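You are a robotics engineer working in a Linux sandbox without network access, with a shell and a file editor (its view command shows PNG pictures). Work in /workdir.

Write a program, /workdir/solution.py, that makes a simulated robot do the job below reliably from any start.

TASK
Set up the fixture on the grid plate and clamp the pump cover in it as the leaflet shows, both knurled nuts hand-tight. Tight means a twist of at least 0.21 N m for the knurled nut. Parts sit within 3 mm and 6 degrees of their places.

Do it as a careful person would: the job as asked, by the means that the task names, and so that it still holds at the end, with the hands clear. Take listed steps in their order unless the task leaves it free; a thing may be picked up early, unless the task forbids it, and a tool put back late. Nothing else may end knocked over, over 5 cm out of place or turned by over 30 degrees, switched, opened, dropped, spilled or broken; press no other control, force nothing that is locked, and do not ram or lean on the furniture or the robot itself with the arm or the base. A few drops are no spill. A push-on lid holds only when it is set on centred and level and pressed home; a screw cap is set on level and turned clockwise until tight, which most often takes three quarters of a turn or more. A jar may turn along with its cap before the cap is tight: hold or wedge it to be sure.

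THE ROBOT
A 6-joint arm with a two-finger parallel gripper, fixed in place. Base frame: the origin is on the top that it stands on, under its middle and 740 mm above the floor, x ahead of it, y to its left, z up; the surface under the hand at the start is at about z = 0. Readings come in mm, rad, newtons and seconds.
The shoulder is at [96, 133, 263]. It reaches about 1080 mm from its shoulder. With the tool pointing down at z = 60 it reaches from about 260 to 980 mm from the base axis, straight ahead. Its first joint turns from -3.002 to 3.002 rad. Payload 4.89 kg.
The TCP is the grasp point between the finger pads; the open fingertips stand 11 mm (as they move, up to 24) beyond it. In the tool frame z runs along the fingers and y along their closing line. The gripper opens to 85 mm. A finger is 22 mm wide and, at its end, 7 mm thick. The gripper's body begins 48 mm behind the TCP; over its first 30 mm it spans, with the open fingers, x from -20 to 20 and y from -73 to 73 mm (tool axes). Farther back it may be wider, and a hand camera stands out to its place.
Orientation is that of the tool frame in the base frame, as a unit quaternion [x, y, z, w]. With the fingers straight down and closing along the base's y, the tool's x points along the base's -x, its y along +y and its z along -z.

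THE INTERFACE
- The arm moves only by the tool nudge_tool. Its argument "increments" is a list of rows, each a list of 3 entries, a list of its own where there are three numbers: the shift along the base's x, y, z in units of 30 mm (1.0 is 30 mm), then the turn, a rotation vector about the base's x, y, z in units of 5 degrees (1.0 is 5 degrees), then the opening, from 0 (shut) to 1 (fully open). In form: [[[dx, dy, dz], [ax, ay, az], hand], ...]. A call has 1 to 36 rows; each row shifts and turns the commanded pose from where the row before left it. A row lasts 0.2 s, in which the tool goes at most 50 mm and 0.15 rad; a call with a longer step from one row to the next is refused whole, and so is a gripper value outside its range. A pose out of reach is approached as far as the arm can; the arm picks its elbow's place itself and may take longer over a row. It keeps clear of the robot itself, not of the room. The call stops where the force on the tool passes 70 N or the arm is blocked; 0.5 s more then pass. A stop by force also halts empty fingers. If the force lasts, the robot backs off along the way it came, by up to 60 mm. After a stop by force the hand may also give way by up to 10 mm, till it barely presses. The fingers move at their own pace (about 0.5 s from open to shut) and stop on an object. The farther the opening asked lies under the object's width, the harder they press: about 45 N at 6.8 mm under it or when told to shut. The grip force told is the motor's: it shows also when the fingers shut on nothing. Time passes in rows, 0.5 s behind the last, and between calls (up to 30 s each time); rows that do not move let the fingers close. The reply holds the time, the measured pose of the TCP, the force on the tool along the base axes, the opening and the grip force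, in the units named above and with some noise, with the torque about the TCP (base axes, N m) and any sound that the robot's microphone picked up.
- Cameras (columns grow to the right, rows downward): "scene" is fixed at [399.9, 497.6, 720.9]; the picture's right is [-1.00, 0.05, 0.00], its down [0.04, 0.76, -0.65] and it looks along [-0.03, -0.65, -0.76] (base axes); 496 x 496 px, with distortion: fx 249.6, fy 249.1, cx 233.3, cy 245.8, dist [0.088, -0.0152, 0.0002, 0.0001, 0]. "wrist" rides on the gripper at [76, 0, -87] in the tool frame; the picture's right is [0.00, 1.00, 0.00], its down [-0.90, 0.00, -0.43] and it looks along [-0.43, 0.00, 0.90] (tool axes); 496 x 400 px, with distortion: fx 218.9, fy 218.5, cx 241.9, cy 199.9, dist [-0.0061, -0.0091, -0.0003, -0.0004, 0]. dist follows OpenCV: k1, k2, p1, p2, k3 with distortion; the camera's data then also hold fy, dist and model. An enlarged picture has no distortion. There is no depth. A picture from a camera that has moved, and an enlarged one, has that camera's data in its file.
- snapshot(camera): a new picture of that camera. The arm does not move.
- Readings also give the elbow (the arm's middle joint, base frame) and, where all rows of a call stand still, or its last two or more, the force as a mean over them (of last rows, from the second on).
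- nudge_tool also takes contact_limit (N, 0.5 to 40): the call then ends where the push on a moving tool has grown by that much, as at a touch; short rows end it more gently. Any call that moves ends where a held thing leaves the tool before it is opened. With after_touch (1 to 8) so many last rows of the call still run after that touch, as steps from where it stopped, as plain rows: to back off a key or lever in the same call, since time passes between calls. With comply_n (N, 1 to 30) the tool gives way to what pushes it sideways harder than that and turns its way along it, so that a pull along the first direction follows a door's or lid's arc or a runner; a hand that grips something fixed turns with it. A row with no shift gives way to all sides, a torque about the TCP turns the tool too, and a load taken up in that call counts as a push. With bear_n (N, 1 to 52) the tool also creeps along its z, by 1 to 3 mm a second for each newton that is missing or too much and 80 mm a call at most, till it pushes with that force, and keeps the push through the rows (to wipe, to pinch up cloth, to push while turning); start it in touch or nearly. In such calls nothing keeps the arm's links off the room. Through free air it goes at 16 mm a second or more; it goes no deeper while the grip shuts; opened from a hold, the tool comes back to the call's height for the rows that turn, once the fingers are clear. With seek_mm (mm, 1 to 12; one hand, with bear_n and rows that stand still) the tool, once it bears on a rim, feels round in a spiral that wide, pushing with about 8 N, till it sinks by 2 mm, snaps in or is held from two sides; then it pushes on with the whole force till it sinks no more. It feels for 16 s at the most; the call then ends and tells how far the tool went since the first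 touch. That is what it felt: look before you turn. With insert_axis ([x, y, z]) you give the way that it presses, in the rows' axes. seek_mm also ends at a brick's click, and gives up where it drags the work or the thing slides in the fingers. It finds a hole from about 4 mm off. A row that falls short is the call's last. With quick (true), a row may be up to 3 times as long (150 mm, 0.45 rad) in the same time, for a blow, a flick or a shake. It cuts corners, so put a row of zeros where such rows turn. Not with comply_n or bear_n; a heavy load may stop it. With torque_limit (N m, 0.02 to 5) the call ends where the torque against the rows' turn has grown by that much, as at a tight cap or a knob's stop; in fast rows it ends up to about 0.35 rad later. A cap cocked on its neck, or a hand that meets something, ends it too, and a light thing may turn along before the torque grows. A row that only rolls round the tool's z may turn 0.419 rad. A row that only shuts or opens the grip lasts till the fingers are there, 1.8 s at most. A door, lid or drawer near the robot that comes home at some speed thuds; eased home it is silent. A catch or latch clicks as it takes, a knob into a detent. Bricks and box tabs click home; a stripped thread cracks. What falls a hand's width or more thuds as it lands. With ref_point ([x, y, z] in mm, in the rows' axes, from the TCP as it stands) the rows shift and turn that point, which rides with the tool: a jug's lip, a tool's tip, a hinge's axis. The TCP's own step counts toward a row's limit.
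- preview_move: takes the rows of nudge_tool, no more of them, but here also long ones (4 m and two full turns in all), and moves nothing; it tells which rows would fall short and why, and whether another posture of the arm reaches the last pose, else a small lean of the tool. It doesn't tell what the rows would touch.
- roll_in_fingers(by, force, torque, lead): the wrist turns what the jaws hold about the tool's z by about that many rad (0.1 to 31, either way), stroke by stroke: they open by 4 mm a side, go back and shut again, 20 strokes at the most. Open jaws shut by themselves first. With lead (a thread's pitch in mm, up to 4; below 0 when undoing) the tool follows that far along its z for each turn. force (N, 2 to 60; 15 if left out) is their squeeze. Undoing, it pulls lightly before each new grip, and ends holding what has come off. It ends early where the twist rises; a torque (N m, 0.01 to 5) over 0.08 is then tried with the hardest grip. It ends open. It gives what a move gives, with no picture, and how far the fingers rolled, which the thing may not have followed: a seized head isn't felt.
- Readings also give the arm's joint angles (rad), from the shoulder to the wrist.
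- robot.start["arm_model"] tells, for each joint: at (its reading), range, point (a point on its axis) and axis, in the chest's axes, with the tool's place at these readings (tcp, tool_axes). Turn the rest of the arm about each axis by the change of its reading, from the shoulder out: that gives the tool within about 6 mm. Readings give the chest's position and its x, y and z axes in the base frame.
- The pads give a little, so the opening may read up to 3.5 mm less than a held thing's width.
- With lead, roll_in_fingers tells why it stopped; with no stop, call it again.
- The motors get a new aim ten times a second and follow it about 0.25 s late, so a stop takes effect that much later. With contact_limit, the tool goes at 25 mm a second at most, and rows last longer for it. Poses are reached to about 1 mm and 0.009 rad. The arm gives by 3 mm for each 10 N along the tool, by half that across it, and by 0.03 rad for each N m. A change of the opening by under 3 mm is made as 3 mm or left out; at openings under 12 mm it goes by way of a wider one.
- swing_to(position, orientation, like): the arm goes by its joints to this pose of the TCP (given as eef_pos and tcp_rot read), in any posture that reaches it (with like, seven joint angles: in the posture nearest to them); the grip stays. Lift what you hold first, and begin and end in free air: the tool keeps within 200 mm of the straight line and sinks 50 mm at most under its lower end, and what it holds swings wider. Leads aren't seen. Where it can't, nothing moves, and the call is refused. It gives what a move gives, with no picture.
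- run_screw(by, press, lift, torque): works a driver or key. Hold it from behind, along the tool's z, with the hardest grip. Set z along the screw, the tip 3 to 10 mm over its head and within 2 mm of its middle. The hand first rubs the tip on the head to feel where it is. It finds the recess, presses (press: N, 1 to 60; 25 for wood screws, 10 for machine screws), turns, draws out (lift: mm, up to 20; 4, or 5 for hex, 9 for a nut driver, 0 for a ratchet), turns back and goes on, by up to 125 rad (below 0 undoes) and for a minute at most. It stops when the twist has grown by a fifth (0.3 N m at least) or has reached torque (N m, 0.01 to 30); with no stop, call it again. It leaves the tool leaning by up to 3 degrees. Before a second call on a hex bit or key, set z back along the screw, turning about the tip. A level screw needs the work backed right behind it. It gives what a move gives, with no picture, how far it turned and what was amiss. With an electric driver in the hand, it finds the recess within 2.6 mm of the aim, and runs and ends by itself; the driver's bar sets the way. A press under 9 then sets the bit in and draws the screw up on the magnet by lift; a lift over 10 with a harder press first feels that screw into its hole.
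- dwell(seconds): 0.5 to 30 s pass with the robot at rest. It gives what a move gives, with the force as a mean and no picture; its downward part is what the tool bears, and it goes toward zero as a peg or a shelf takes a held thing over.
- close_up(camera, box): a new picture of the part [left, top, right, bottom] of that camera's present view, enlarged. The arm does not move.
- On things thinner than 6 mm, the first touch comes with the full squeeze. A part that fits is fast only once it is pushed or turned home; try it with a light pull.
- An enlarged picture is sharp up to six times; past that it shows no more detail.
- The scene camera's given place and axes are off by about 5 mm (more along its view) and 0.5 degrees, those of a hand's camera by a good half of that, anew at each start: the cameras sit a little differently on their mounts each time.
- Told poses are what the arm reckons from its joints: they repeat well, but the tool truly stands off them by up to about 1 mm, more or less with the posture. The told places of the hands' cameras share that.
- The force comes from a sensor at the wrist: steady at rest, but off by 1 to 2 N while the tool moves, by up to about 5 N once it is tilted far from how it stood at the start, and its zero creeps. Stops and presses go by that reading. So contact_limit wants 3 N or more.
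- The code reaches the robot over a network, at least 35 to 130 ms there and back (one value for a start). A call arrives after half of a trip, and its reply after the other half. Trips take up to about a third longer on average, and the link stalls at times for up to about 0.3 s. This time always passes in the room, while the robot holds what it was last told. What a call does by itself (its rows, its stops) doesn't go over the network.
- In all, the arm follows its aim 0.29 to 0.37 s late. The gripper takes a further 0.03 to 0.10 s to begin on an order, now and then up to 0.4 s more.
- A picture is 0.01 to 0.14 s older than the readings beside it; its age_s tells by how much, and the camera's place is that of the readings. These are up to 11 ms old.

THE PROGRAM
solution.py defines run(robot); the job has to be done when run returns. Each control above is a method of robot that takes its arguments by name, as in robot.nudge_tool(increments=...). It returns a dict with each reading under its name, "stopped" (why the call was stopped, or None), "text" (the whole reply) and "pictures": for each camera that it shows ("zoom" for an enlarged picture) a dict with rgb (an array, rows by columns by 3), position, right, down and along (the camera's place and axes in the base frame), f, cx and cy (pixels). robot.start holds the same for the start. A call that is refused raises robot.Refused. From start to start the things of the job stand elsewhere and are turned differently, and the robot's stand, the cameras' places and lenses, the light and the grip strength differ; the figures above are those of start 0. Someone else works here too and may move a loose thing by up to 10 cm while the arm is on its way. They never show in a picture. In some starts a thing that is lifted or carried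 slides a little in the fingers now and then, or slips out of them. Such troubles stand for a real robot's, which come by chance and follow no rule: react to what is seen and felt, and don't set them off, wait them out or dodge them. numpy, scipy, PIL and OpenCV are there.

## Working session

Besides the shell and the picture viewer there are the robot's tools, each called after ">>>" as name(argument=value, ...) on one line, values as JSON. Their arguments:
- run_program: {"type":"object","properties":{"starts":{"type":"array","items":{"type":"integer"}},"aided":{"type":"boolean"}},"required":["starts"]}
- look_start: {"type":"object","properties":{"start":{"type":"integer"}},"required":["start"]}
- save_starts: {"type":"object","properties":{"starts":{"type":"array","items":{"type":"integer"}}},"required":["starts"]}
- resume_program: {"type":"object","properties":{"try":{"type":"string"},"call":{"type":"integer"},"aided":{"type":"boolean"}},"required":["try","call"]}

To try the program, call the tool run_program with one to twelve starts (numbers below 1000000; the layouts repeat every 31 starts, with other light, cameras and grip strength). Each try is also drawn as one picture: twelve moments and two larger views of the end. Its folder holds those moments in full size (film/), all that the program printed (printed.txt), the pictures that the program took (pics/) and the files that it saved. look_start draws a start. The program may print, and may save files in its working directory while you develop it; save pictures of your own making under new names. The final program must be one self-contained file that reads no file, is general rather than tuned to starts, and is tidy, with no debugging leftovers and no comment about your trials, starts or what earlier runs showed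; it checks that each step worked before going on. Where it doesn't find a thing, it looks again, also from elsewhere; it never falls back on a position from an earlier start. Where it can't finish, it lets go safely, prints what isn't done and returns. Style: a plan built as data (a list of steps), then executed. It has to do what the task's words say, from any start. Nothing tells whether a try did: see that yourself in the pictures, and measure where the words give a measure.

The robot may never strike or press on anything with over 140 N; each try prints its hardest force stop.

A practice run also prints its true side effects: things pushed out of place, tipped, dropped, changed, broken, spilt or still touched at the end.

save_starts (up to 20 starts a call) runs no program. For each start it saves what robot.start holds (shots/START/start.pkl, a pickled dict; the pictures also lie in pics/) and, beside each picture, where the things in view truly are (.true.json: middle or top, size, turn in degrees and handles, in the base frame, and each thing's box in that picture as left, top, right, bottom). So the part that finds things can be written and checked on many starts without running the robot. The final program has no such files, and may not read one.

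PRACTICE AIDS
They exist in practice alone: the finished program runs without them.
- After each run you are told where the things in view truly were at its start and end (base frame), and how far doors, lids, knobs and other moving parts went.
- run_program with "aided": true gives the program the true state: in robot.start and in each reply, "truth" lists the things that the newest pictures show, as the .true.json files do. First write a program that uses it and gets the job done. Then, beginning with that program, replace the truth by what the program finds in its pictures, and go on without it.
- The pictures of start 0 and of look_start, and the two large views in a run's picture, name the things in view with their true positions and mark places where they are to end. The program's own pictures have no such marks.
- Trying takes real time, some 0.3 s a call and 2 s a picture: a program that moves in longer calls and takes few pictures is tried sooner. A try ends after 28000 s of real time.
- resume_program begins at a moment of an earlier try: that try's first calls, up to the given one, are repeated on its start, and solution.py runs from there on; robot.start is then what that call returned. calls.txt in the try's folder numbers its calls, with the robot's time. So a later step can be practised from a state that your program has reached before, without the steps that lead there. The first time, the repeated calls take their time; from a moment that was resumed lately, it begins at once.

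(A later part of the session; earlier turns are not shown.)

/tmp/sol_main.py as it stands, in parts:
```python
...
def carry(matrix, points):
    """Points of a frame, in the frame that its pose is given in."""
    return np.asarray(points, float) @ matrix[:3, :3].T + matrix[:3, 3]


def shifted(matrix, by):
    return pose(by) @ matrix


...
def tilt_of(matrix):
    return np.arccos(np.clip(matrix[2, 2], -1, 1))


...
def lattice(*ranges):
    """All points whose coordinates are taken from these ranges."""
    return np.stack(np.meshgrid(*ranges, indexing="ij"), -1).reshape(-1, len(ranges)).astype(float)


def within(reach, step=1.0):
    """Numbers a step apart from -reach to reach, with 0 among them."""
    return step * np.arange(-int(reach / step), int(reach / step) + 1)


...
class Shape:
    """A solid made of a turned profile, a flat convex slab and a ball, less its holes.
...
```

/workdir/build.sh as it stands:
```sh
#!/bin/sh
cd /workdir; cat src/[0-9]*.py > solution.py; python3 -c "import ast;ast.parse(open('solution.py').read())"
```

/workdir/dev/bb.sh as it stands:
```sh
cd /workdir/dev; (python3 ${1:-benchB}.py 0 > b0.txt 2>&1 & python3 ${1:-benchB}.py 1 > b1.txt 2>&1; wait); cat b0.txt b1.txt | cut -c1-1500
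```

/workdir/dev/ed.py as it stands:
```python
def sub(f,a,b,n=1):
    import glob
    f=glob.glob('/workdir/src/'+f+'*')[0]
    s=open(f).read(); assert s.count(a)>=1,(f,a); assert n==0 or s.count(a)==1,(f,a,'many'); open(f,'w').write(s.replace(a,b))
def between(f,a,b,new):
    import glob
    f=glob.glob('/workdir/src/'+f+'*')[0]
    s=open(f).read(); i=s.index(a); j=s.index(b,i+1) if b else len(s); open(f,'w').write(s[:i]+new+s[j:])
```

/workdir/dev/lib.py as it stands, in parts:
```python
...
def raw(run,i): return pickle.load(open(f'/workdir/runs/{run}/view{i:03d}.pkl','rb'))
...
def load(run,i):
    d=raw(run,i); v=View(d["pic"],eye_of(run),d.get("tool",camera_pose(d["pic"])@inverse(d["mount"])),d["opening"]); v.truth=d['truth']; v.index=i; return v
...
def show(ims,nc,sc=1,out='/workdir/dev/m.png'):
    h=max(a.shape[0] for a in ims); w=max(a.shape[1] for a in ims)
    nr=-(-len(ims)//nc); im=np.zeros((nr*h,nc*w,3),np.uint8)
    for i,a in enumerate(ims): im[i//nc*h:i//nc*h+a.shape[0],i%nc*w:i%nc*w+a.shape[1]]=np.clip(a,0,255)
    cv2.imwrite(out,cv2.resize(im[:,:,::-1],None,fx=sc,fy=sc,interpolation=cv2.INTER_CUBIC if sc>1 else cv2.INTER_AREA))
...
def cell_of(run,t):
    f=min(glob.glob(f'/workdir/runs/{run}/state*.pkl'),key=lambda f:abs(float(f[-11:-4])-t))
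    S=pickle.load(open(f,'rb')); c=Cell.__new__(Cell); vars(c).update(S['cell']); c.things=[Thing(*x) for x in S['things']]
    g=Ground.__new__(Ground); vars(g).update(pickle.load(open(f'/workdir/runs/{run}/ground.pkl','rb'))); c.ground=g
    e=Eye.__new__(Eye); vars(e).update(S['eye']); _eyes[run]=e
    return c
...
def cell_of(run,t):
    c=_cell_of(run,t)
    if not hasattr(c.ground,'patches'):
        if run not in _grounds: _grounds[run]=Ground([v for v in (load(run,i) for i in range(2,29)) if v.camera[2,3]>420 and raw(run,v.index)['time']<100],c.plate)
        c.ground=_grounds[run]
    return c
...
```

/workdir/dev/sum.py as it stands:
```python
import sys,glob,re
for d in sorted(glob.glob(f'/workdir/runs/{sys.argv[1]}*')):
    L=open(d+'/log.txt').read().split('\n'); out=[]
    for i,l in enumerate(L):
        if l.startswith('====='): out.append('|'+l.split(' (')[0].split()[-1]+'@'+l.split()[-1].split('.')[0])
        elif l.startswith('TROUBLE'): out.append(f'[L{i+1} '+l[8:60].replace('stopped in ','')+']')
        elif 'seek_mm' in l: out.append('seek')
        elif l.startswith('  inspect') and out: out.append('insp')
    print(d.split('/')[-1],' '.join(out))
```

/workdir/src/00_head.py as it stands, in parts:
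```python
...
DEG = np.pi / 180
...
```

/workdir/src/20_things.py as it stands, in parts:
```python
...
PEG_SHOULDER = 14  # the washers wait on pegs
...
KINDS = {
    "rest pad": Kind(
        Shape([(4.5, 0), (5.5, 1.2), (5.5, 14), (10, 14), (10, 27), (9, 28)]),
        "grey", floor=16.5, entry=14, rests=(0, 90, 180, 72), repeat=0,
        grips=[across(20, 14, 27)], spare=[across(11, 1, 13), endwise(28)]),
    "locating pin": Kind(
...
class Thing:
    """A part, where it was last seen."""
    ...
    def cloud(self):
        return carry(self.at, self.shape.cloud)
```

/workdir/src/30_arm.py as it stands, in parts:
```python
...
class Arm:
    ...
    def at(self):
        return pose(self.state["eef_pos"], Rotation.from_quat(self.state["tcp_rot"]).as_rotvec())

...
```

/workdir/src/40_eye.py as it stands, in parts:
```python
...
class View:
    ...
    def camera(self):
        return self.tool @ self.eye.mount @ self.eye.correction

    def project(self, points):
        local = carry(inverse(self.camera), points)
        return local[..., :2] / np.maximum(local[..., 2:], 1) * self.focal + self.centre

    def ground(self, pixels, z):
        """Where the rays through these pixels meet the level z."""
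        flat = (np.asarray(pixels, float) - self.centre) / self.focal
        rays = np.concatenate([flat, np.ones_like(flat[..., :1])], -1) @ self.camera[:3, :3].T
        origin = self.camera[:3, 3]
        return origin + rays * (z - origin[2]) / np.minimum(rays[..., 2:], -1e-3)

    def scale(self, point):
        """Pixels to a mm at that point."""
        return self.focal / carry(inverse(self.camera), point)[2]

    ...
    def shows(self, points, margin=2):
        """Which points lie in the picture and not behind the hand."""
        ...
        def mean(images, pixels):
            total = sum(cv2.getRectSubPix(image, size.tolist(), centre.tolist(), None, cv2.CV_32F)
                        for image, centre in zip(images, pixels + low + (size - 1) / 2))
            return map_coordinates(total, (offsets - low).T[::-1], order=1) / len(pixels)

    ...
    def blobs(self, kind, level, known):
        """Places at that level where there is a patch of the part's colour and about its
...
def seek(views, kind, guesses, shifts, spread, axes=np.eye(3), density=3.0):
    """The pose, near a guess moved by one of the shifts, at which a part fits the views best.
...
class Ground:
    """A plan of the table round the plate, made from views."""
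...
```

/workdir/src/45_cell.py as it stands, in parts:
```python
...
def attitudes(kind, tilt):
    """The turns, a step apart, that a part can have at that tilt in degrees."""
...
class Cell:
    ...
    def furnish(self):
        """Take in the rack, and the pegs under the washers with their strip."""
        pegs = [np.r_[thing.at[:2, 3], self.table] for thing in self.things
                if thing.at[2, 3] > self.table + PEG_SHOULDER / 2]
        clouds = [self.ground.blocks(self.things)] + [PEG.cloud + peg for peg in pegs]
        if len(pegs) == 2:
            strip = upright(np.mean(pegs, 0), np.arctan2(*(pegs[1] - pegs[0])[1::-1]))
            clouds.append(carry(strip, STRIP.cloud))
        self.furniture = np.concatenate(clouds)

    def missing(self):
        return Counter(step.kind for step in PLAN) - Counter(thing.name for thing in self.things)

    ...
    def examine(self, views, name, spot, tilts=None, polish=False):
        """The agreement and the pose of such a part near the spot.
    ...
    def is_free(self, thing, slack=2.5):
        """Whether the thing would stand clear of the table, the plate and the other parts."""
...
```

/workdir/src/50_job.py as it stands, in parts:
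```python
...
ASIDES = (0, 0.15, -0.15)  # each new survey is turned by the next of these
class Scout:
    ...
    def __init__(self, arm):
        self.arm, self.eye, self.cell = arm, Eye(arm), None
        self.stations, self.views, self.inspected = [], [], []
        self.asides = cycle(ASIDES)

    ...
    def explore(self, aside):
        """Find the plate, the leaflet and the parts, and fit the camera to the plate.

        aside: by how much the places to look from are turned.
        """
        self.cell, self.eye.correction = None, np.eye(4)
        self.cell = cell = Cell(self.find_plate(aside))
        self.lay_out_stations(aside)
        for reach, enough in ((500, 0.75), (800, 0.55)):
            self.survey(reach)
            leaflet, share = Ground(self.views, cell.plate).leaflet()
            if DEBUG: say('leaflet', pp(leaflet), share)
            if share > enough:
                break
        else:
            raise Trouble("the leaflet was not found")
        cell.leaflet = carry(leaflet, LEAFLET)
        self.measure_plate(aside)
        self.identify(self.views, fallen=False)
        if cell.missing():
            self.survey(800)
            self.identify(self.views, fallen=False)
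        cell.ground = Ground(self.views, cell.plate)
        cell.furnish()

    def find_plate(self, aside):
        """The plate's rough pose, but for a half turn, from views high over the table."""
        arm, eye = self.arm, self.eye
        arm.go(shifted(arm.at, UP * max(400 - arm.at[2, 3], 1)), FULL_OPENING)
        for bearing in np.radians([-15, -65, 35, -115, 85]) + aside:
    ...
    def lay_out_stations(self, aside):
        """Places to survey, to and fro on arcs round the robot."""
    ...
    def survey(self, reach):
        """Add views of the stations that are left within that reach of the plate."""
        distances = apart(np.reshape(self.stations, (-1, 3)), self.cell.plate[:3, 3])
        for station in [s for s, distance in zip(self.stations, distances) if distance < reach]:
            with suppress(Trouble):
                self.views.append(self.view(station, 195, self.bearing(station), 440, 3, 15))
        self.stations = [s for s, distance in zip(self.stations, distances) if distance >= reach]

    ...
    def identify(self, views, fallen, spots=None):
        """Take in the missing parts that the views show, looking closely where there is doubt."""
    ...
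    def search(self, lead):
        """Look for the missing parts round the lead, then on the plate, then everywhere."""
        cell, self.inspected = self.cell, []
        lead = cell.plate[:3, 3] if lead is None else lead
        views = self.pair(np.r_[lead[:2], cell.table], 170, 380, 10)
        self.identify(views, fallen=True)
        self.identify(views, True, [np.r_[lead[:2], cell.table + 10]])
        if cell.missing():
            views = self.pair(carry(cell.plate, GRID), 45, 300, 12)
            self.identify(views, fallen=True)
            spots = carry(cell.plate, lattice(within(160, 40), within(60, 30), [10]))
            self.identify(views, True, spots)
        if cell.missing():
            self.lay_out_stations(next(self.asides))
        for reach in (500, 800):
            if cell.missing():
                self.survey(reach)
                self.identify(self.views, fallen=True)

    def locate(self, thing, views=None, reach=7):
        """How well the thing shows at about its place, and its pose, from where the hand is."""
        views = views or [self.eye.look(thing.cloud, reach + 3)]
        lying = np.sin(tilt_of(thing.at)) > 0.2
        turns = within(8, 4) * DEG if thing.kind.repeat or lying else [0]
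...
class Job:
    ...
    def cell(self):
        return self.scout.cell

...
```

View /workdir/dev/m.png

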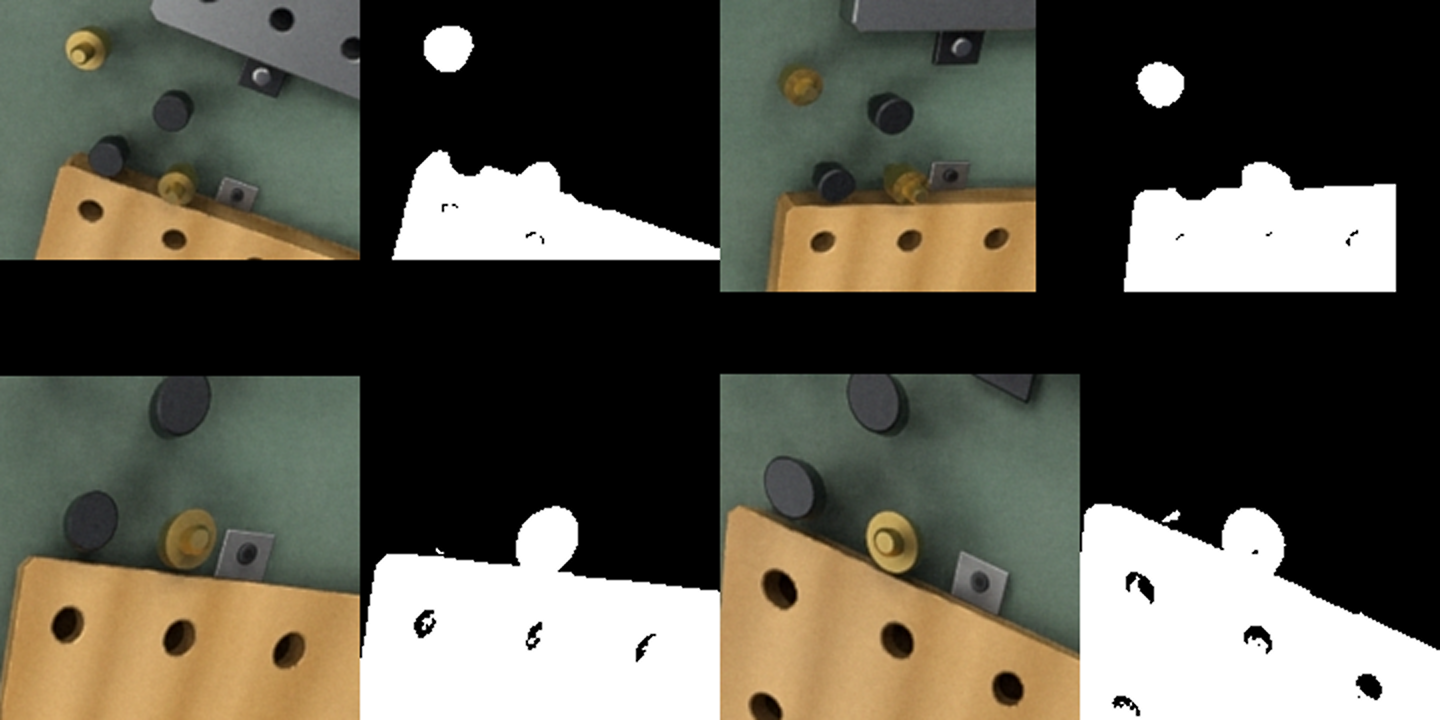

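```bash
cd /workdir && cp -r src src_bak_2235 && cat > dev/t.py <<'E'
from ed import *
between('40','        length, width = np.ptp(kind.shape.cloud, axis=0).max()','\n\ndef refine','''        length, width = np.ptp(kind.shape.cloud, axis=0).max(), np.ptp(kind.shape.cloud[:, 1])
        outlines = cv2.findContours(mask, cv2.RETR_LIST, cv2.CHAIN_APPROX_SIMPLE)[0]
        for outline in outlines:
            if cv2.contourArea(outline) < (0.6 * width * scale) ** 2:
                cv2.fillPoly(mask, [outline], 1)

        def depth(mask):
            return cv2.distanceTransform(mask.astype(np.uint8), cv2.DIST_L2, 5) / scale

        apart_from_broad = mask & (depth(depth(mask) < width) > width)
        spots = []
        for solid, least in product(map(depth, (mask, apart_from_broad)), (0.12, 0.3)):
            cores = (solid > least * width).astype(np.uint8)
            *_, stats, centres = cv2.connectedComponentsWithStats(cores)
            areas = stats[1:, cv2.CC_STAT_AREA] / scale ** 2
            spots += [self.ground(centre, level) for area, centre in zip(areas, centres[1:])
                      if (0.4 - 2 * least) * width ** 2 < area < 2 * length * width]
        return [spot for spot in spots if self.shows(spot)]
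''')
E
cd dev && python3 t.py && cat > t.py <<'E'
from lib import *
import time
run='046_start22'
c=cell_of(run,155)
V=[v for v in (load(run,i) for i in range(2,33)) if v.camera[2,3]>400]
for name in ['locating pin']:
    t=time.time(); S=c.blobs(V,name); print(name,time.time()-t)
    for s in S:
        t=time.time();sc,at=c.examine(V,name,s); print(s,round(sc,2),at[:3,3],round(time.time()-t,2))
c.things=[]
for name in KINDS:
    t=time.time(); S=c.blobs(V,name); print(name,len(S),round(time.time()-t,2))
E
python3 t.py; mv ../src ../src_n; cp -r ../src_bak_2235 ../src; python3 t.py; rm -r ../src; mv ../src_n ../src
```

```text
locating pin 0.829625129699707
[ 702.9  -163.71   13.46] 0.5 [ 713.17 -172.91   -0.54] 0.26
[ 737.89 -197.94   13.46] 0.4 [ 749.09 -210.76   -0.54] 0.08
[ 759.29 -235.45   13.46] 0.43 [ 763.3  -225.06   -0.54] 0.32
[ 772.88 -219.44   13.46] 0.43 [ 763.34 -225.27   -0.54] 0.13
[ 679.69 -442.67   13.46] 0.35 [ 688.29 -444.57   -0.54] 0.33
[ 788.36 -329.08   13.46] 0.58 [ 809.19 -337.02   -0.54] 0.05
[ 712.62 -387.9    13.46] 0.86 [ 711.8  -391.35   -0.54] 0.13
[ 752.92 -199.2    13.46] 0.35 [ 749.45 -210.83   -0.54] 0.13
[ 738.02 -219.75   13.46] 0.47 [ 754.46 -221.98   -0.54] 0.13
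rest pad 17 0.1
locating pin 10 0.07
heel post 2 0.07
datum ball 17 0.1
pump cover 4 0.09
clamp strap 10 0.1
thick washer 16 0.09
knurled nut 9 0.08
locating pin 0.7573847770690918
[ 702.9  -163.71   13.46] 0.5 [ 713.17 -172.91   -0.54] 0.28
[ 737.89 -197.94   13.46] 0.4 [ 749.09 -210.76   -0.54] 0.09
[ 759.29 -235.45   13.46] 0.43 [ 763.3  -225.06   -0.54] 0.33
[ 772.88 -219.44   13.46] 0.43 [ 763.34 -225.27   -0.54] 0.14
rest pad 15 0.04
locating pin 5 0.03
heel post 2 0.03
datum ball 20 0.05
pump cover 4 0.04
clamp strap 7 0.04
thick washer 14 0.04
knurled nut 6 0.03
```

```bash
cd /workdir && grep -v '^      ' runs/046_start24/log.txt | cut -c1-170 | grep -n -i -A1 -E 'pin|TROUBLE' | head -90; grep -v '^      ' runs/046_start22/log.txt | cut -c1-170 | sed -n 70,120p
```

```text
20:sighting locating pin 0.85 [840.17, -92.19, 19.76] 0.0 False
21-sighting datum ball 0.8 [645.55, -387.17, 24.75] 0.0 True
--
46:===== locating pin (40, 40, -14) 191.0
47:grasp locating pin lean 0.0 tip [-0.0, -0.0, 16.6] open 34.0 [544.25, -177.14, 7.76] 0.0
48:locate locating pin 41 0.82 [0.85, -0.28, 0.13]
49-    truth [840.0, -92.0, 20.0] -32.0 0 err [1.02, -0.47, -0.11] tilt 0.03
50:locate locating pin 42 0.73 [-0.14, -0.2, -0.0]
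51-    truth [840.0, -92.0, 20.0] -33.0 0 err [0.88, -0.68, -0.12] tilt 0.05
--
55:locate locating pin 44 0.77 [0.45, -0.21, 0.14]
56-    truth [544.0, -177.0, 28.0] -73.0 0 err [0.72, -0.38, -0.1] tilt 0.11
57:===== locating pin (-40, -40, -14) 212.0
58:TROUBLE it was not found
59:sighting locating pin 0.68 [704.78, -326.36, 31.76] 90.0 True
60:  inspect 49 [('pin', 0.34, 141), ('pin', 0.34, 66), ('pin', 0.69, 90), ('pin', 0.69, 90)]
61-    truth [711.0, -340.0, 10.0] 47.0 90 err [0.53, -0.15, -0.24] tilt 90.0
--
66:locate locating pin 51 0.86 [-0.49, 0.16, -0.02]
67-    truth [544.0, -177.0, 28.0] -73.0 0 err [0.23, -0.21, -0.12] tilt 0.06
68:===== locating pin (-40, -40, -14) 262.0
69:grasp locating pin lean 0.0 tip [6.0, 0.0, 21.0] open 34.0 [560.82, 58.81, -0.24] 90.0
70:locate locating pin 52 0.74 [0.07, -0.12, 0.0]
71-    truth [711.0, -340.0, 10.0] 47.0 90 err [0.62, -0.26, -0.22] tilt 89.94
72:locate locating pin 53 0.72 [-0.39, -0.54, 0.03]
73-    truth [711.0, -340.0, 10.0] 47.0 90 err [0.2, -0.82, -0.19] tilt 89.93
74:sighting locating pin 1.56 [560.06, 59.86, 33.76] 0.0 True
75:  inspect 56 [('pin', 0.37, 0), ('pin', 0.76, 90)]
76-    truth [561.0, 59.0, 10.0] 24.0 90 err [0.21, -0.71, -0.24] tilt 90.0
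77:===== locating pin (-40, -40, -14) 297.2
78:grasp locating pin lean 50.0 tip [0.01, 0.0, 17.88] open 34.0 [657.39, -177.23, 7.76] 0.0
79:locate locating pin 58 0.82 [-0.51, -0.01, -0.05]
80-    truth [561.0, 59.0, 10.0] 24.0 90 err [-0.29, -0.72, -0.3] tilt 90.02
81:locate locating pin 59 0.7 [-0.53, -0.09, -0.09]
82-    truth [560.0, 59.0, 10.0] 24.0 90 err [0.12, -0.84, -0.39] tilt 90.03
--
86:locate locating pin 61 0.61 [0.75, -0.83, 0.33]
87-    truth [658.0, -177.0, 28.0] 41.0 0 err [0.14, -1.08, 0.09] tilt 0.04
===== locating pin (40, 40, -14) 287.5
grasp locating pin lean 0.0 tip [0.0, 0.0, 16.6] open 34.0 [508.75, -212.19, 7.46] 0.0
locate locating pin 56 0.89 [0.6, -0.53, 0.23]
    truth [624.0, -397.0, 20.0] 20.0 0 err [0.02, -0.12, -0.31] tilt 0.03
locate locating pin 57 0.79 [-0.27, 0.11, 0.01]
    truth [624.0, -397.0, 20.0] 20.0 0 err [-0.22, -0.0, -0.3] tilt 0.08
in hand 58 0.84 was 0.79 [0.0, 0.0, 0.0] [0.0, -0.0, -0.0]
    truth [509.0, -212.0, 63.0] 20.0 0 err [-0.22, -0.1, 0.1] tilt 0.3
depth [-0.14, -0.11, 0.04] end 0
locate locating pin 59 0.87 [-0.03, -0.27, 0.09]
    truth [509.0, -212.0, 28.0] 20.0 0 err [-0.29, -0.47, -0.45] tilt 0.02
===== locating pin (-40, -40, -14) 310.3
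grasp locating pin lean 0.0 tip [8.0, -0.0, 20.0] open 51.79 [537.31, -384.13, -0.54] 90.0
locate locating pin 60 0.7 [0.14, -0.34, 0.12]
    truth [688.0, -341.0, 10.0] -49.0 90 err [-0.07, -0.67, -0.42] tilt 90.01
locate locating pin 61 0.66 [0.39, 0.35, 0.05]
    truth [688.0, -341.0, 10.0] -49.0 90 err [0.31, -0.3, -0.37] tilt 90.0
sighting locating pin 1.58 [533.59, -380.05, 33.46] 0.0 True
  inspect 64 [('pin', 0.54, 78), ('pin', 0.74, 90), ('pin', 0.74, 90), ('pin', 0.74, 90)]
    truth [534.0, -381.0, 10.0] -56.0 90 err [0.25, 0.46, -0.54] tilt 90.0
===== locating pin (-40, -40, -14) 347.0
grasp locating pin lean 40.0 tip [0.89, 0.0, 18.95] open 34.0 [621.88, -212.06, 7.46] 0.0
locate locating pin 66 0.0 [-1.41, 2.41, 0.0]
    truth [488.0, -351.0, 10.0] -18.0 90 err [46.25, -29.54, -0.54] tilt 90.0
TROUBLE it is not where it was last seen
sighting locating pin 1.56 [487.26, -350.74, 33.46] 0.0 True
  inspect 69 [('pin', 0.75, 90)]
    truth [488.0, -351.0, 10.0] -18.0 90 err [-0.39, 0.08, -0.54] tilt 90.0
locate rest pad 71 0.92 [-0.48, 0.22, 0.0]
    truth [565.0, -269.0, 22.0] 56.0 0 err [0.2, 0.45, -0.53] tilt 0.06
locate rest pad 71 0.9 [0.17, 0.17, 0.01]
    truth [566.0, -156.0, 22.0] 92.0 0 err [-0.58, 0.81, -0.53] tilt 0.11
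locate locating pin 71 0.92 [0.11, 0.47, -0.02]
    truth [509.0, -212.0, 28.0] 20.0 0 err [-0.18, 0.02, -0.48] tilt 0.04
===== locating pin (-40, -40, -14) 377.1
grasp locating pin lean 0.0 tip [6.0, 0.0, 1.0] open 25.8 [553.31, 119.87, -0.54] 90.0
locate locating pin 72 0.8 [-0.21, -0.32, -0.09]
    truth [488.0, -351.0, 10.0] -18.0 90 err [-0.62, -0.23, -0.62] tilt 89.95
locate locating pin 73 0.6 [-0.03, -0.36, 0.04]
    truth [487.0, -351.0, 10.0] -16.0 90 err [0.48, -0.63, -0.54] tilt 89.86
sighting locating pin 1.6 [548.77, 121.05, 33.46] 0.0 True
  inspect 76 [('pin', 0.44, 11), ('pin', 0.76, 90)]
    truth [550.0, 119.0, 10.0] -150.0 90 err [0.05, 0.74, -0.54] tilt 90.0
```

```bash
cd /workdir/dev && cat > t.py <<'E'
from lib import *
cases={'046_start24':[41,42,44,51,61,49,50,52,53,56,57,58,59],'046_start22':[56,57,59,71,43,44,60,61,64,65,69,70,72,73,76,77]}
base=[(4.7, 0), (5.9, 1.5), (5.9, 14), (10, 14), (10, 28), (5, 28)]
variants={'now':Shape(base+[(5,37),(3.3,40)]),
 'ball35':Shape(base+[(5,35)],ball=(5,35)),
 'b2':Shape(base+[(5,35.5),(3.6,39),(2,40)]),
 'b3':Shape(base+[(5,36),(3,40)]),
 'b4':Shape(base+[(5,37),(3.5,40)]),
 'b5':Shape(base+[(5,38),(3.5,40)]),
 }
ims=[];R=[]
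for run,idx in cases.items():
    c=cell_of(run,155)
    for i in idx:
        v=load(run,i)
        T=[t for t in v.truth if t['name']=='locating pin']
        T=min(T,key=lambda t:np.linalg.norm(v.project(np.array(t['centre'],float))-v.size/2))
        spot=np.array(T['centre'],float); row=[]
        for n,sh in variants.items():
            k=KINDS['locating pin']._replace(shape=sh)
            g=[shifted(a,spot-carry(a,sh.middle)) for a in attitudes(k,90 if T['tilt']>45 else 0)]
            s,at=seek([v],k,g,lattice(within(3,.5),within(3,.5),[0]),(2,2,.3,.02,.02,.1))
            row.append(s)
            if n=='now' and len(ims)<24:
                u=v.project(spot).astype(int); r=int(v.scale(spot)*27); pad=np.pad(v.rgb,((r,r),(r,r),(0,0))); ims.append(cv2.resize(pad[u[1]:u[1]+2*r,u[0]:u[0]+2*r],(250,250),interpolation=cv2.INTER_CUBIC))
        print(run[-2:],i,T['tilt'],np.round(row,2)); R.append([T['tilt']>45]+row)
R=np.array(R); print(list(variants)); print(R[R[:,0]==0].mean(0),R[R[:,0]==1].mean(0))
show(ims,6,1)
E
python3 t.py
```

```text
24 41 0 [0.8  0.76 0.65 0.73 0.79 0.77]
24 42 0 [0.74 0.67 0.59 0.66 0.72 0.71]
24 44 0 [0.77 0.74 0.64 0.72 0.76 0.73]
24 51 0 [0.86 0.86 0.75 0.86 0.85 0.85]
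24 61 0 [0.61 0.58 0.54 0.61 0.6  0.6 ]
24 49 90 [0.72 0.68 0.71 0.72 0.72 0.74]
24 50 90 [0.65 0.63 0.63 0.65 0.65 0.67]
24 52 90 [0.74 0.69 0.7  0.72 0.74 0.75]
24 53 90 [0.72 0.67 0.67 0.69 0.71 0.72]
24 56 90 [0.54 0.53 0.52 0.78 0.54 0.55]
24 57 90 [0.53 0.71 0.47 0.73 0.74 0.77]
24 58 90 [0.38 0.41 0.66 0.8  0.39 0.79]
24 59 90 [0.52 0.56 0.56 0.56 0.52 0.52]
22 56 0 [0.89 0.86 0.74 0.86 0.88 0.87]
22 57 0 [0.79 0.73 0.63 0.73 0.79 0.78]
22 59 0 [0.87 0.86 0.73 0.85 0.87 0.86]
22 71 0 [0.91 0.89 0.82 0.91 0.91 0.91]
22 43 90 [0.74 0.74 0.71 0.74 0.73 0.74]
22 44 90 [0.7  0.68 0.69 0.69 0.7  0.71]
22 60 90 [0.7  0.65 0.65 0.69 0.7  0.7 ]
22 61 90 [0.65 0.7  0.68 0.66 0.65 0.66]
22 64 90 [0.73 0.7  0.72 0.73 0.73 0.75]
22 65 90 [0.78 0.78 0.74 0.79 0.78 0.79]
22 69 90 [0.78 0.76 0.76 0.77 0.78 0.8 ]
22 70 90 [0.72 0.71 0.68 0.72 0.71 0.71]
22 72 90 [0.8  0.76 0.77 0.76 0.8  0.8 ]
22 73 90 [0.75 0.75 0.75 0.75 0.75 0.75]
22 76 90 [0.79 0.79 0.76 0.79 0.78 0.78]
22 77 90 [0.75 0.72 0.72 0.74 0.75 0.77]
['now', 'ball35', 'b2', 'b3', 'b4', 'b5']
[0.   0.8  0.77 0.68 0.77 0.8  0.79] [1.   0.68 0.68 0.68 0.72 0.69 0.72]
```

View /workdir/dev/m.png

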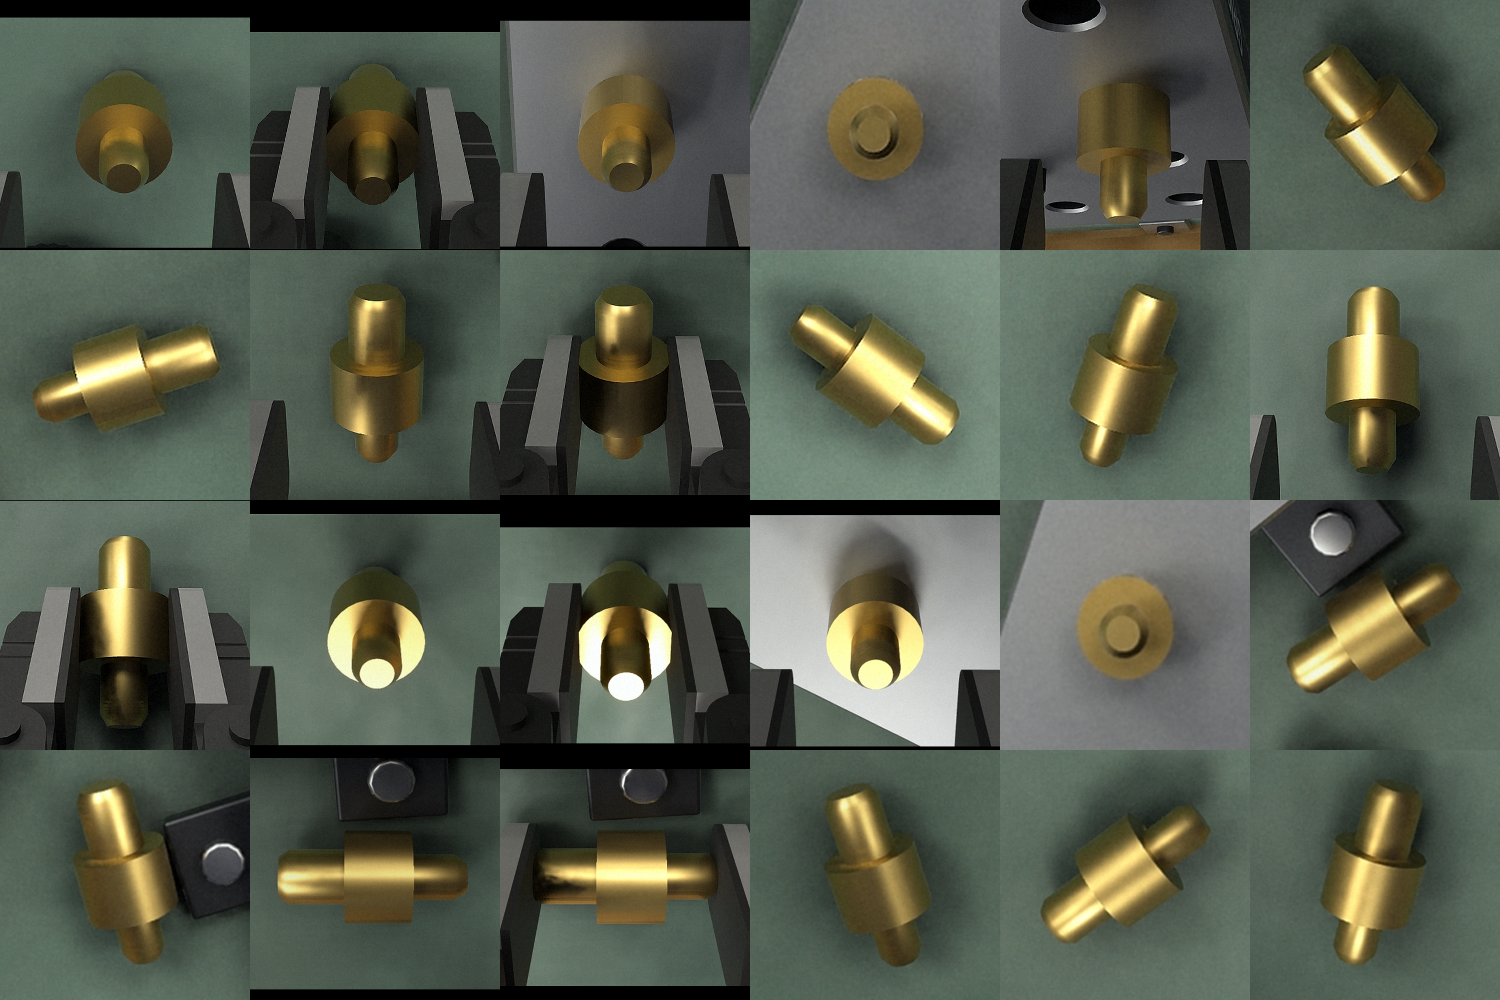

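```bash
cd /workdir/dev && cat > t.py <<'E'
from ed import *
sub('50','''        cell.ground = Ground(self.views, cell.plate)
        cell.furnish()
''','''        cell.ground = Ground(self.views, cell.plate)
        cell.furnish()
        if cell.missing():
            self.identify(self.views, fallen=True)
            self.sweep()
            cell.furnish()
''')
sub('50','''            self.identify(views, True, spots)
        if cell.missing():
            self.lay_out_stations(next(self.asides))
        for reach in (500, 800):
            if cell.missing():
                self.survey(reach)
                self.identify(self.views, fallen=True)
''','''            self.identify(views, True, spots)
        self.sweep()

    def sweep(self):
        """Survey the table anew, from other places than last time, while parts are missing."""
        if self.cell.missing():
            self.lay_out_stations(next(self.asides))
        for reach in (500, 800):
            if self.cell.missing():
                self.survey(reach)
                self.identify(self.views, fallen=True)
''')
sub('50','self.asides = cycle(ASIDES)','self.asides = cycle(reversed(ASIDES))')
sub('45','''                if thing.at[2, 3] > self.table + PEG_SHOULDER / 2]''','''                if tilt_of(thing.at) < 10 * DEG and thing.at[2, 3] > self.table + PEG_SHOULDER / 2]''')
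E
python3 t.py; cd ..; sh build.sh; time sh dev/bb.sh | tail -20
```

```text
10 115 ball z9 t93 -> 0.64 e0.9 t93 | 14 73  pin z10 t90 -> 0.66 e1.0 t90 | 
pos 23 0.828 neg [0.46, 0.48, 0.48, 0.5, 0.51, 0.52] 294
NEG 11 222  pad 0.85 | 
pos 23 0.85 neg [0.46, 0.47, 0.47, 0.48, 0.49, 0.85] 246
real	4m55.313s
user	8m58.680s
sys	0m1.216s
```

```bash
cd /workdir/dev && cat benchB.py; cat b1.txt | cut -c1-600
```

```text
from lib import *
import time
import lib
def _say(*a):
    if a[0].startswith('  inspect'): lib.last=a[2][-1][1] if a[2] else 0
lib.say=_say; lib.tell=lambda *a:None
B=pickle.load(open('bench.pkl','rb')); neg=[]; pos=[]; t0=time.time()
for b in B[int(sys.argv[1])::2]:
    c=cell_of(b['run'],b['t']); seen=[]
    for i,q in b['ins']:
        V=[load(b['run'],j) for j in (i,i+1)]
        rays=[(v.camera[:3,3],unit(v.ground(v.size/2,0)-v.camera[:3,3])) for v in V]
        A=sum(np.eye(3)-np.outer(d,d) for o,d in rays); spot=np.linalg.solve(A,sum((np.eye(3)-np.outer(d,d))@o for o,d in rays))
        if any(np.linalg.norm(spot-s)<6 for s in seen): continue
        seen.append(spot)
        s=Scout.__new__(Scout); s.cell=c; s.pair=lambda *a:V
        th=Thing(b['name'],pose(spot-KINDS[b['name']].shape.middle))
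        r=(s.inspect(th)+[None])[0]; sc=np.mean([v.agreement(r.kind,r.at) for v in V]) if r else 0
        if q and apart(spot,q['centre'])<16:
            err=np.linalg.norm(r.middle-q['centre']) if r else -1
            pos.append(round(float(lib.last),2))
            if not 0<=err<2 or lib.last<0.68: print(b['run'][-2:],i,b['name'][-4:],'z%d t%d'%(q['centre'][2],q['tilt']),'-> %.2f e%.1f t%d'%(lib.last,err,tilt_of(r.at)/DEG if r else -1),end=' | ')
        else:
            neg.append(round(float(lib.last),2))
            if lib.last>0.55: print('NEG',b['run'][-2:],i,b['name'][-4:],lib.last,end=' | ')
print('\npos',len(pos),round(np.mean(pos),3),'neg',sorted(neg)[-6:],round(time.time()-t0))
NEG 11 222  pad 0.85 | 
pos 23 0.85 neg [0.46, 0.47, 0.47, 0.48, 0.49, 0.85] 246
```

```bash
cd /workdir/dev && python3 - <<'E'
from lib import *
B=pickle.load(open('bench.pkl','rb'))
for b in B:
    for i,q in b['ins']:
        if i==222: print(b['run'],b['t'],b['name'],q); run=b['run']
print([ (t['name'],t['centre'],t['tilt']) for t in raw(run,222)['truth'] or []])
show([raw(run,j)['pic']['rgb'] for j in (222,223)],2)
E
```

```text
029_start11 1386.5 rest pad {'name': 'rest pad', 'centre': [704.0, 106.0, 10.0], 'size': [20.0, 20.0, 28.0], 'yaw': 43.0, 'tilt': 90, 'foot_top_z': [-4.0, 24.0]}
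[('rest pad', [704.0, 106.0, 10.0], 90), ('rest pad', [626.0, -193.0, 30.0], 79), ('locating pin', [695.0, -123.0, 32.0], 90), ('locating pin', [621.0, 240.0, 10.0], 90), ('heel post', [443.0, 172.0, 10.0], 90), ('heel post', [686.0, -191.0, 34.0], 1), ('datum ball', [770.0, 87.0, 25.0], 0), ('pump cover', [613.0, -52.0, 41.0], 6), ('clamp strap', [662.0, -167.0, 52.0], 10), ('thick washer', [427.0, -64.0, 3.0], 180), ('clamp strap', [416.0, -88.0, 9.0], 162), ('thick washer', [657.0, -163.0, 60.0], 10), ('knurled nut', [658.0, -163.0, 80.0], 0), ('knurled nut', [500.0, -186.0, 9.0], 0), ('leaflet', [435.0, -362.0, 133.0], 0)]
```

View /workdir/dev/m.png

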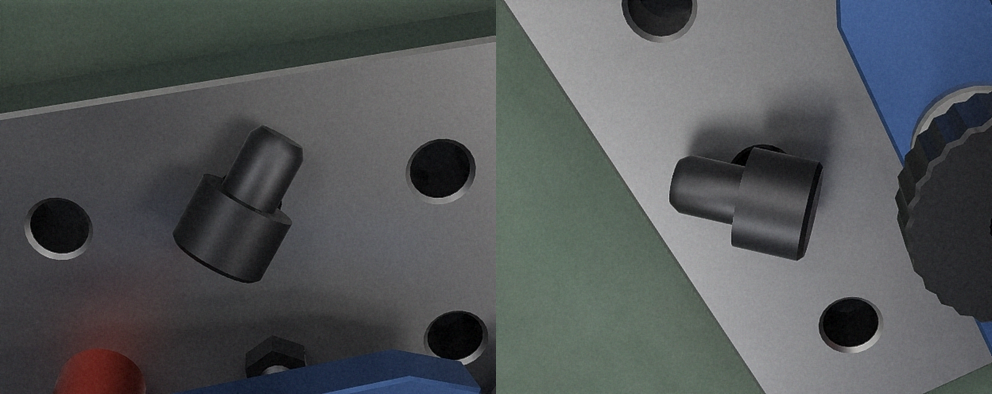

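>>> run_program(starts=[53,55])

```text
start 53: the program ran to its end; ended at 794 s after 466 calls; force stops 0; side effects: none; picture: runs/047_start53/film.png
truly, at the start (base frame, mm): rest pad middle [682.0, -419.0, 14.0], turned 26.0 degrees; rest pad middle [672.0, -373.0, 14.0], turned 54.0 degrees; locating pin middle [712.0, -391.0, 20.0], turned -121.0 degrees; locating pin middle [624.0, -397.0, 20.0], turned 20.0 degrees; heel post middle [924.0, -286.0, 26.0], turned -156.0 degrees; heel post middle [654.0, -544.0, 26.0], turned -118.0 degrees; datum ball middle [899.0, -337.0, 25.0], turned -28.0 degrees; pump cover middle [319.0, -48.0, 17.0], turned -139.0 degrees; clamp strap middle [634.0, -3.0, 6.0], turned -75.0 degrees; thick washer middle [753.0, -216.0, 17.0], turned 135.0 degrees; clamp strap middle [416.0, -238.0, 6.0], turned -75.0 degrees; thick washer middle [718.0, -180.0, 17.0], turned 135.0 degrees; knurled nut middle [459.0, 46.0, 9.0], turned 22.0 degrees; knurled nut middle [663.0, -91.0, 9.0], turned -48.0 degrees
truly, at the end (base frame, mm): rest pad middle [566.0, -156.0, 22.0], turned 38.0 degrees; locating pin middle [622.0, -212.0, 28.0], turned -126.0 degrees; locating pin middle [509.0, -212.0, 28.0], turned 23.0 degrees; heel post middle [481.0, -127.0, 34.0], turned -111.0 degrees; heel post middle [650.0, -297.0, 34.0], turned -106.0 degrees; datum ball middle [509.0, -99.0, 33.0], turned -53.0 degrees; pump cover middle [565.0, -212.0, 53.0], turned 135.0 degrees; clamp strap middle [505.0, -151.0, 56.0], turned 135.0 degrees; clamp strap middle [627.0, -274.0, 56.0], turned -45.0 degrees; thick washer middle [623.0, -268.0, 65.0], turned 125.0 degrees; knurled nut middle [509.0, -156.0,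 77.0], turned 1.0 degrees; knurled nut middle [622.0, -269.0, 77.0], turned -56.0 degrees; leaflet middle [316.0, -390.0, 133.0], turned 127.0 degrees
The fixture is set up and the cover is clamped.

start 55: the program ran to its end; ended at 991 s after 645 calls; force stops 0; side effects: none; picture: runs/047_start55/film.png
truly, at the start (base frame, mm): rest pad middle [590.0, -276.0, 14.0], turned 72.0 degrees; rest pad middle [706.0, -500.0, 14.0], turned -130.0 degrees; locating pin middle [840.0, -92.0, 20.0], turned -32.0 degrees; locating pin middle [711.0, -340.0, 10.0], turned 47.0 degrees; heel post middle [919.0, -233.0, 26.0], turned -32.0 degrees; heel post middle [595.0, -372.0, 26.0], turned 164.0 degrees; datum ball middle [646.0, -387.0, 25.0], turned -34.0 degrees; pump cover middle [338.0, -14.0, 17.0], turned 1.0 degrees; clamp strap middle [707.0, 73.0, 6.0], turned -1.0 degrees; thick washer middle [788.0, -180.0, 17.0], turned 135.0 degrees; clamp strap middle [691.0, -45.0, 6.0], turned 161.0 degrees; thick washer middle [753.0, -145.0, 17.0], turned 135.0 degrees; knurled nut middle [895.0, -115.0, 9.0], turned -128.0 degrees; knurled nut middle [475.0, 192.0, 9.0], turned 74.0 degrees
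truly, at the end (base frame, mm): rest pad middle [601.0, -120.0, 22.0], turned -112.0 degrees; locating pin middle [544.0, -176.0, 28.0], turned -31.0 degrees; locating pin middle [657.0, -176.0, 28.0], turned 37.0 degrees; heel post middle [516.0, -92.0, 34.0], turned 16.0 degrees; heel post middle [686.0, -262.0, 34.0], turned -97.0 degrees; datum ball middle [544.0, -64.0, 33.0], turned 126.0 degrees; pump cover middle [601.0, -176.0, 53.0], turned -45.0 degrees; clamp strap middle [540.0, -116.0, 56.0], turned 135.0 degrees; clamp strap middle [662.0, -238.0, 56.0], turned -45.0 degrees; thick washer middle [657.0, -234.0, 65.0], turned 84.0 degrees; knurled nut middle [658.0, -233.0, 77.0], turned -140.0 degrees; knurled nut middle [544.0, -120.0, 77.0], turned 47.0 degrees; leaflet middle [326.0, -315.0, 133.0], turned 140.0 degrees
thick washer: stopped in row 4: the held thing left the tool; the commanded pose is now the measured one
datum ball: it has slid too far in the fingers
The fixture is set up and the cover is clamped.
```

```bash
cd /workdir && ls runs/047_start55 | grep -v -E '^view|^state' ; python3 dev/sum.py 047; grep -h -E 'sighting locating|left ' runs/047_start5*/log.txt | cut -c1-140
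```

```text
calls.txt
film
film.png
ground.pkl
log.txt
pics
printed.txt
solution.py
047_start53 |pad@104 |pad@125 |pin@145 |pin@165 |cover@187 insp |cover@224 |post@252 |post@274 |strap@299 |strap@320 |washer@346 |washer@367 |nut@386 seek |nut@576 seek |ball@759
047_start55 |pad@164 |pad@190 |pin@213 |pin@236 insp |pin@274 |cover@296 insp |cover@332 |post@361 |post@385 |strap@409 |strap@433 |washer@460 [L304 row 4: the held thing left the tool; the ] insp |washer@497 |washer@516 |nut@537 seek |nut@726 seek |ball@910 [L424 it has slid too far in the fingers] insp |ball@958
sighting locating pin 0.83 [712.4, -390.22, 19.66] 0.0 False
sighting locating pin 0.81 [623.64, -397.37, 19.66] 0.0 False
left 4.73
left 0.63
left 0.33
left 6.82
left 3.42
left 2.02
sighting locating pin 0.83 [840.14, -91.35, 19.76] 0.0 False
sighting locating pin 0.58 [712.25, -337.67, 9.76] 90.0 True
sighting locating pin 1.64 [560.87, 60.56, 33.76] 0.0 True
      >  475.0 [709.3, -186.6, 79.1] [0.6, 0.3, -0.4] 0.0 stopped in row 4: the held thing left the tool 
TROUBLE stopped in row 4: the held thing left the tool; the commanded pose is now the measured one
left 4.18
left 0.98
left 0.19
left 5.09
left 1.99
left 0.1
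```

View /workdir/runs/047_start55/film.png

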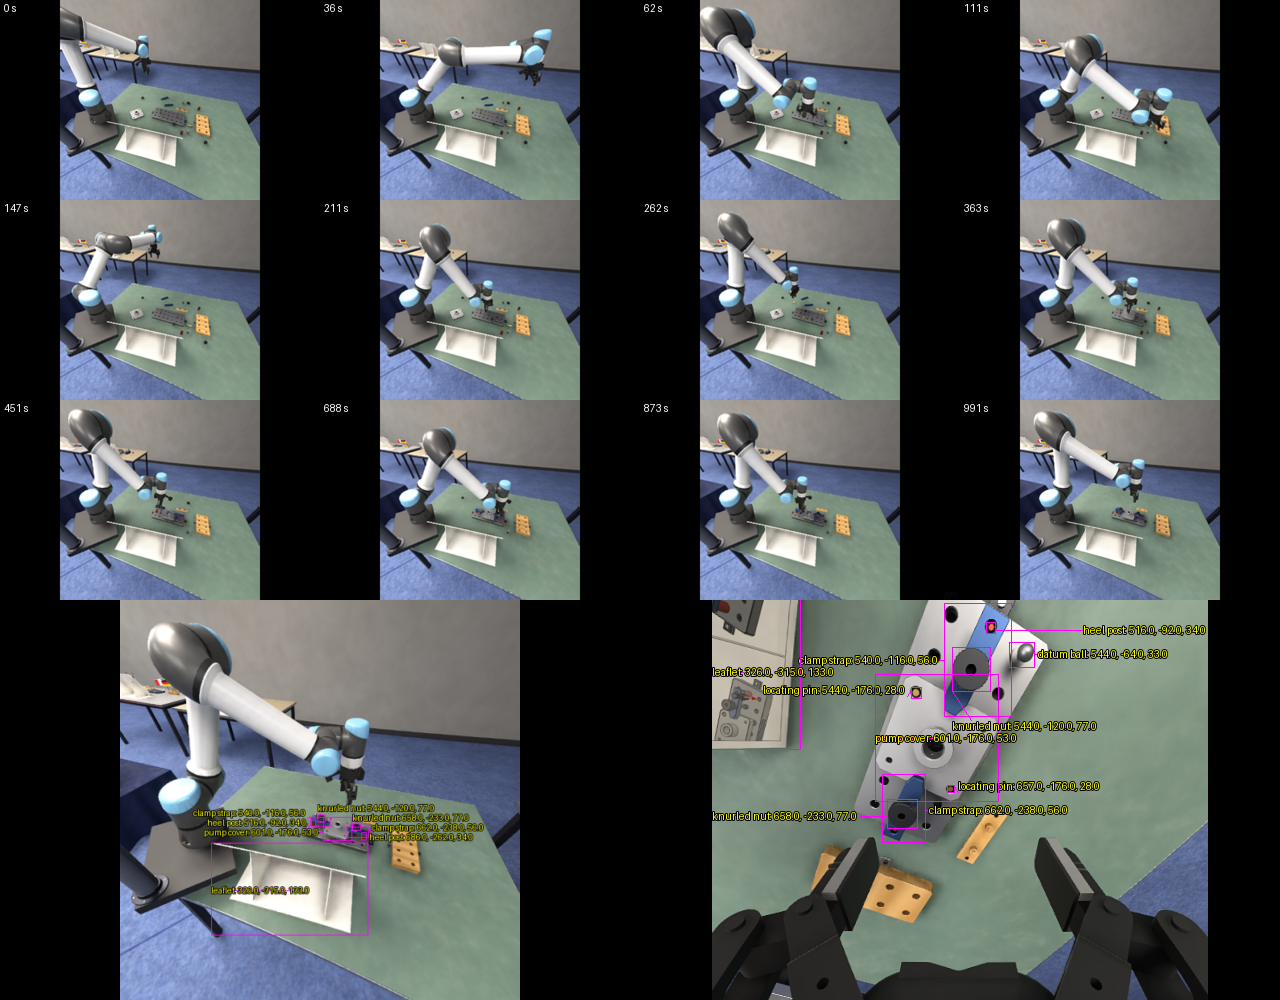

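```bash
cd /workdir/dev && cat > t.py <<'E'
from lib import *
import time
for run in ['047_start55','046_start24']:
    c=cell_of(run,160)
    V=[v for v in (load(run,i) for i in range(2,32)) if v.camera[2,3]>400 and raw(run,v.index)['time']<165]
    c.things=[t for t in c.things if not (t.name=='locating pin' and tilt_of(t.at)>1)]
    name='locating pin'
    for sub in (V,V[::2],V[1::2]):
        print(run,len(sub))
        for s in c.blobs(sub,name):
            sc,at=c.examine(sub,name,s,KINDS[name].rests); sp,ap=c.examine(sub,name,s,KINDS[name].rests,polish=True)
            print('  ',s,round(sc,2),round(sp,2),round(tilt_of(at)/DEG),c.is_free(Thing(name,at),10))
E
python3 t.py; cat ../runs/045_start24/printed.txt
```

```text
047_start55 18
   [ 737.23 -127.46   13.76] 0.57 0.58 99 False
   [ 773.06 -162.56   13.76] 0.44 0.45 94 False
   [ 808.31 -183.52   13.76] 0.61 0.61 68 False
   [ 709.74 -337.23   13.76] 0.58 0.62 90 True
   [ 796.11 -197.82   13.76] 0.61 0.62 73 False
   [ 782.01 -343.26   13.76] 0.54 0.54 101 True
   [ 751.43 -160.69   13.76] 0.54 0.54 90 True
   [ 765.59 -139.88   13.76] 0.57 0.58 100 False
   [ 788.8  -163.96   13.76] 0.54 0.57 75 False
   [ 773.25 -182.92   13.76] 0.53 0.53 90 False
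047_start55 9
   [ 737.23 -127.46   13.76] 0.5 0.74 4 False
   [ 773.06 -162.56   13.76] 0.51 0.53 85 False
   [ 808.31 -183.52   13.76] 0.62 0.63 85 False
   [ 708.88 -338.77   13.76] 0.62 0.64 90 True
   [ 751.43 -160.69   13.76] 0.6 0.61 91 False
   [ 765.59 -139.88   13.76] 0.61 0.61 91 True
   [ 796.63 -192.9    13.76] 0.57 0.57 14 True
   [ 788.8  -163.96   13.76] 0.56 0.57 90 False
   [ 773.25 -182.92   13.76] 0.53 0.58 90 False
047_start55 9
   [ 761.02 -159.66   13.76] 0.68 0.68 8 False
   [ 709.74 -337.23   13.76] 0.62 0.63 90 True
   [ 735.31 -132.46   13.76] 0.67 0.68 0 True
   [ 796.11 -197.82   13.76] 0.63 0.63 7 True
   [ 782.01 -343.26   13.76] 0.6 0.6 91 True
   [ 801.48 -182.97   13.76] 0.57 0.58 89 True
046_start24 18
   [ 737.81 -128.71   13.76] 0.59 0.59 100 False
   [ 773.21 -163.9    13.76] 0.46 0.46 83 False
   [ 808.33 -184.44   13.76] 0.59 0.59 98 True
   [ 709.82 -338.17   13.76] 0.57 0.6 90 True
   [ 796.23 -198.24   13.76] 0.59 0.59 97 True
   [ 778.9  -349.7    13.76] 0.56 0.56 101 True
   [ 749.69 -160.06   13.76] 0.53 0.54 90 True
   [ 766.86 -142.31   13.76] 0.48 0.53 90 True
   [ 788.28 -164.39   13.76] 0.52 0.53 81 False
   [ 773.14 -183.89   13.76] 0.45 0.45 90 False
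046_start24 9
   [ 737.81 -128.71   13.76] 0.73 0.86 15 False
   [ 773.21 -163.9    13.76] 0.53 0.54 87 False
   [ 808.33 -184.44   13.76] 0.55 0.59 89 False
   [ 708.18 -339.68   13.76] 0.62 0.65 90 True
   [ 749.69 -160.06   13.76] 0.55 0.55 90 False
   [ 766.86 -142.31   13.76] 0.48 0.48 88 False
   [ 796.58 -193.7    13.76] 0.56 0.57 14 True
   [ 788.28 -164.39   13.76] 0.52 0.53 85 False
   [ 773.14 -183.89   13.76] 0.53 0.56 90 False
046_start24 9
   [ 761.14 -160.67   13.76] 0.62 0.66 0 False
   [ 709.82 -338.17   13.76] 0.57 0.61 90 True
   [ 735.7  -133.73   13.76] 0.66 0.67 7 False
   [ 796.23 -198.24   13.76] 0.57 0.6 90 True
   [ 778.9  -349.7    13.76] 0.6 0.6 91 True
   [ 763.01 -134.62   13.76] 0.65 0.66 9 False
   [ 801.24 -184.08   13.76] 0.57 0.57 107 False
   [ 771.82 -178.27   13.76] 0.39 0.39 95 False
locating pin: it was not found
locating pin: it was not found
locating pin: it is not where it was last seen
The fixture is set up and the cover is clamped.
```

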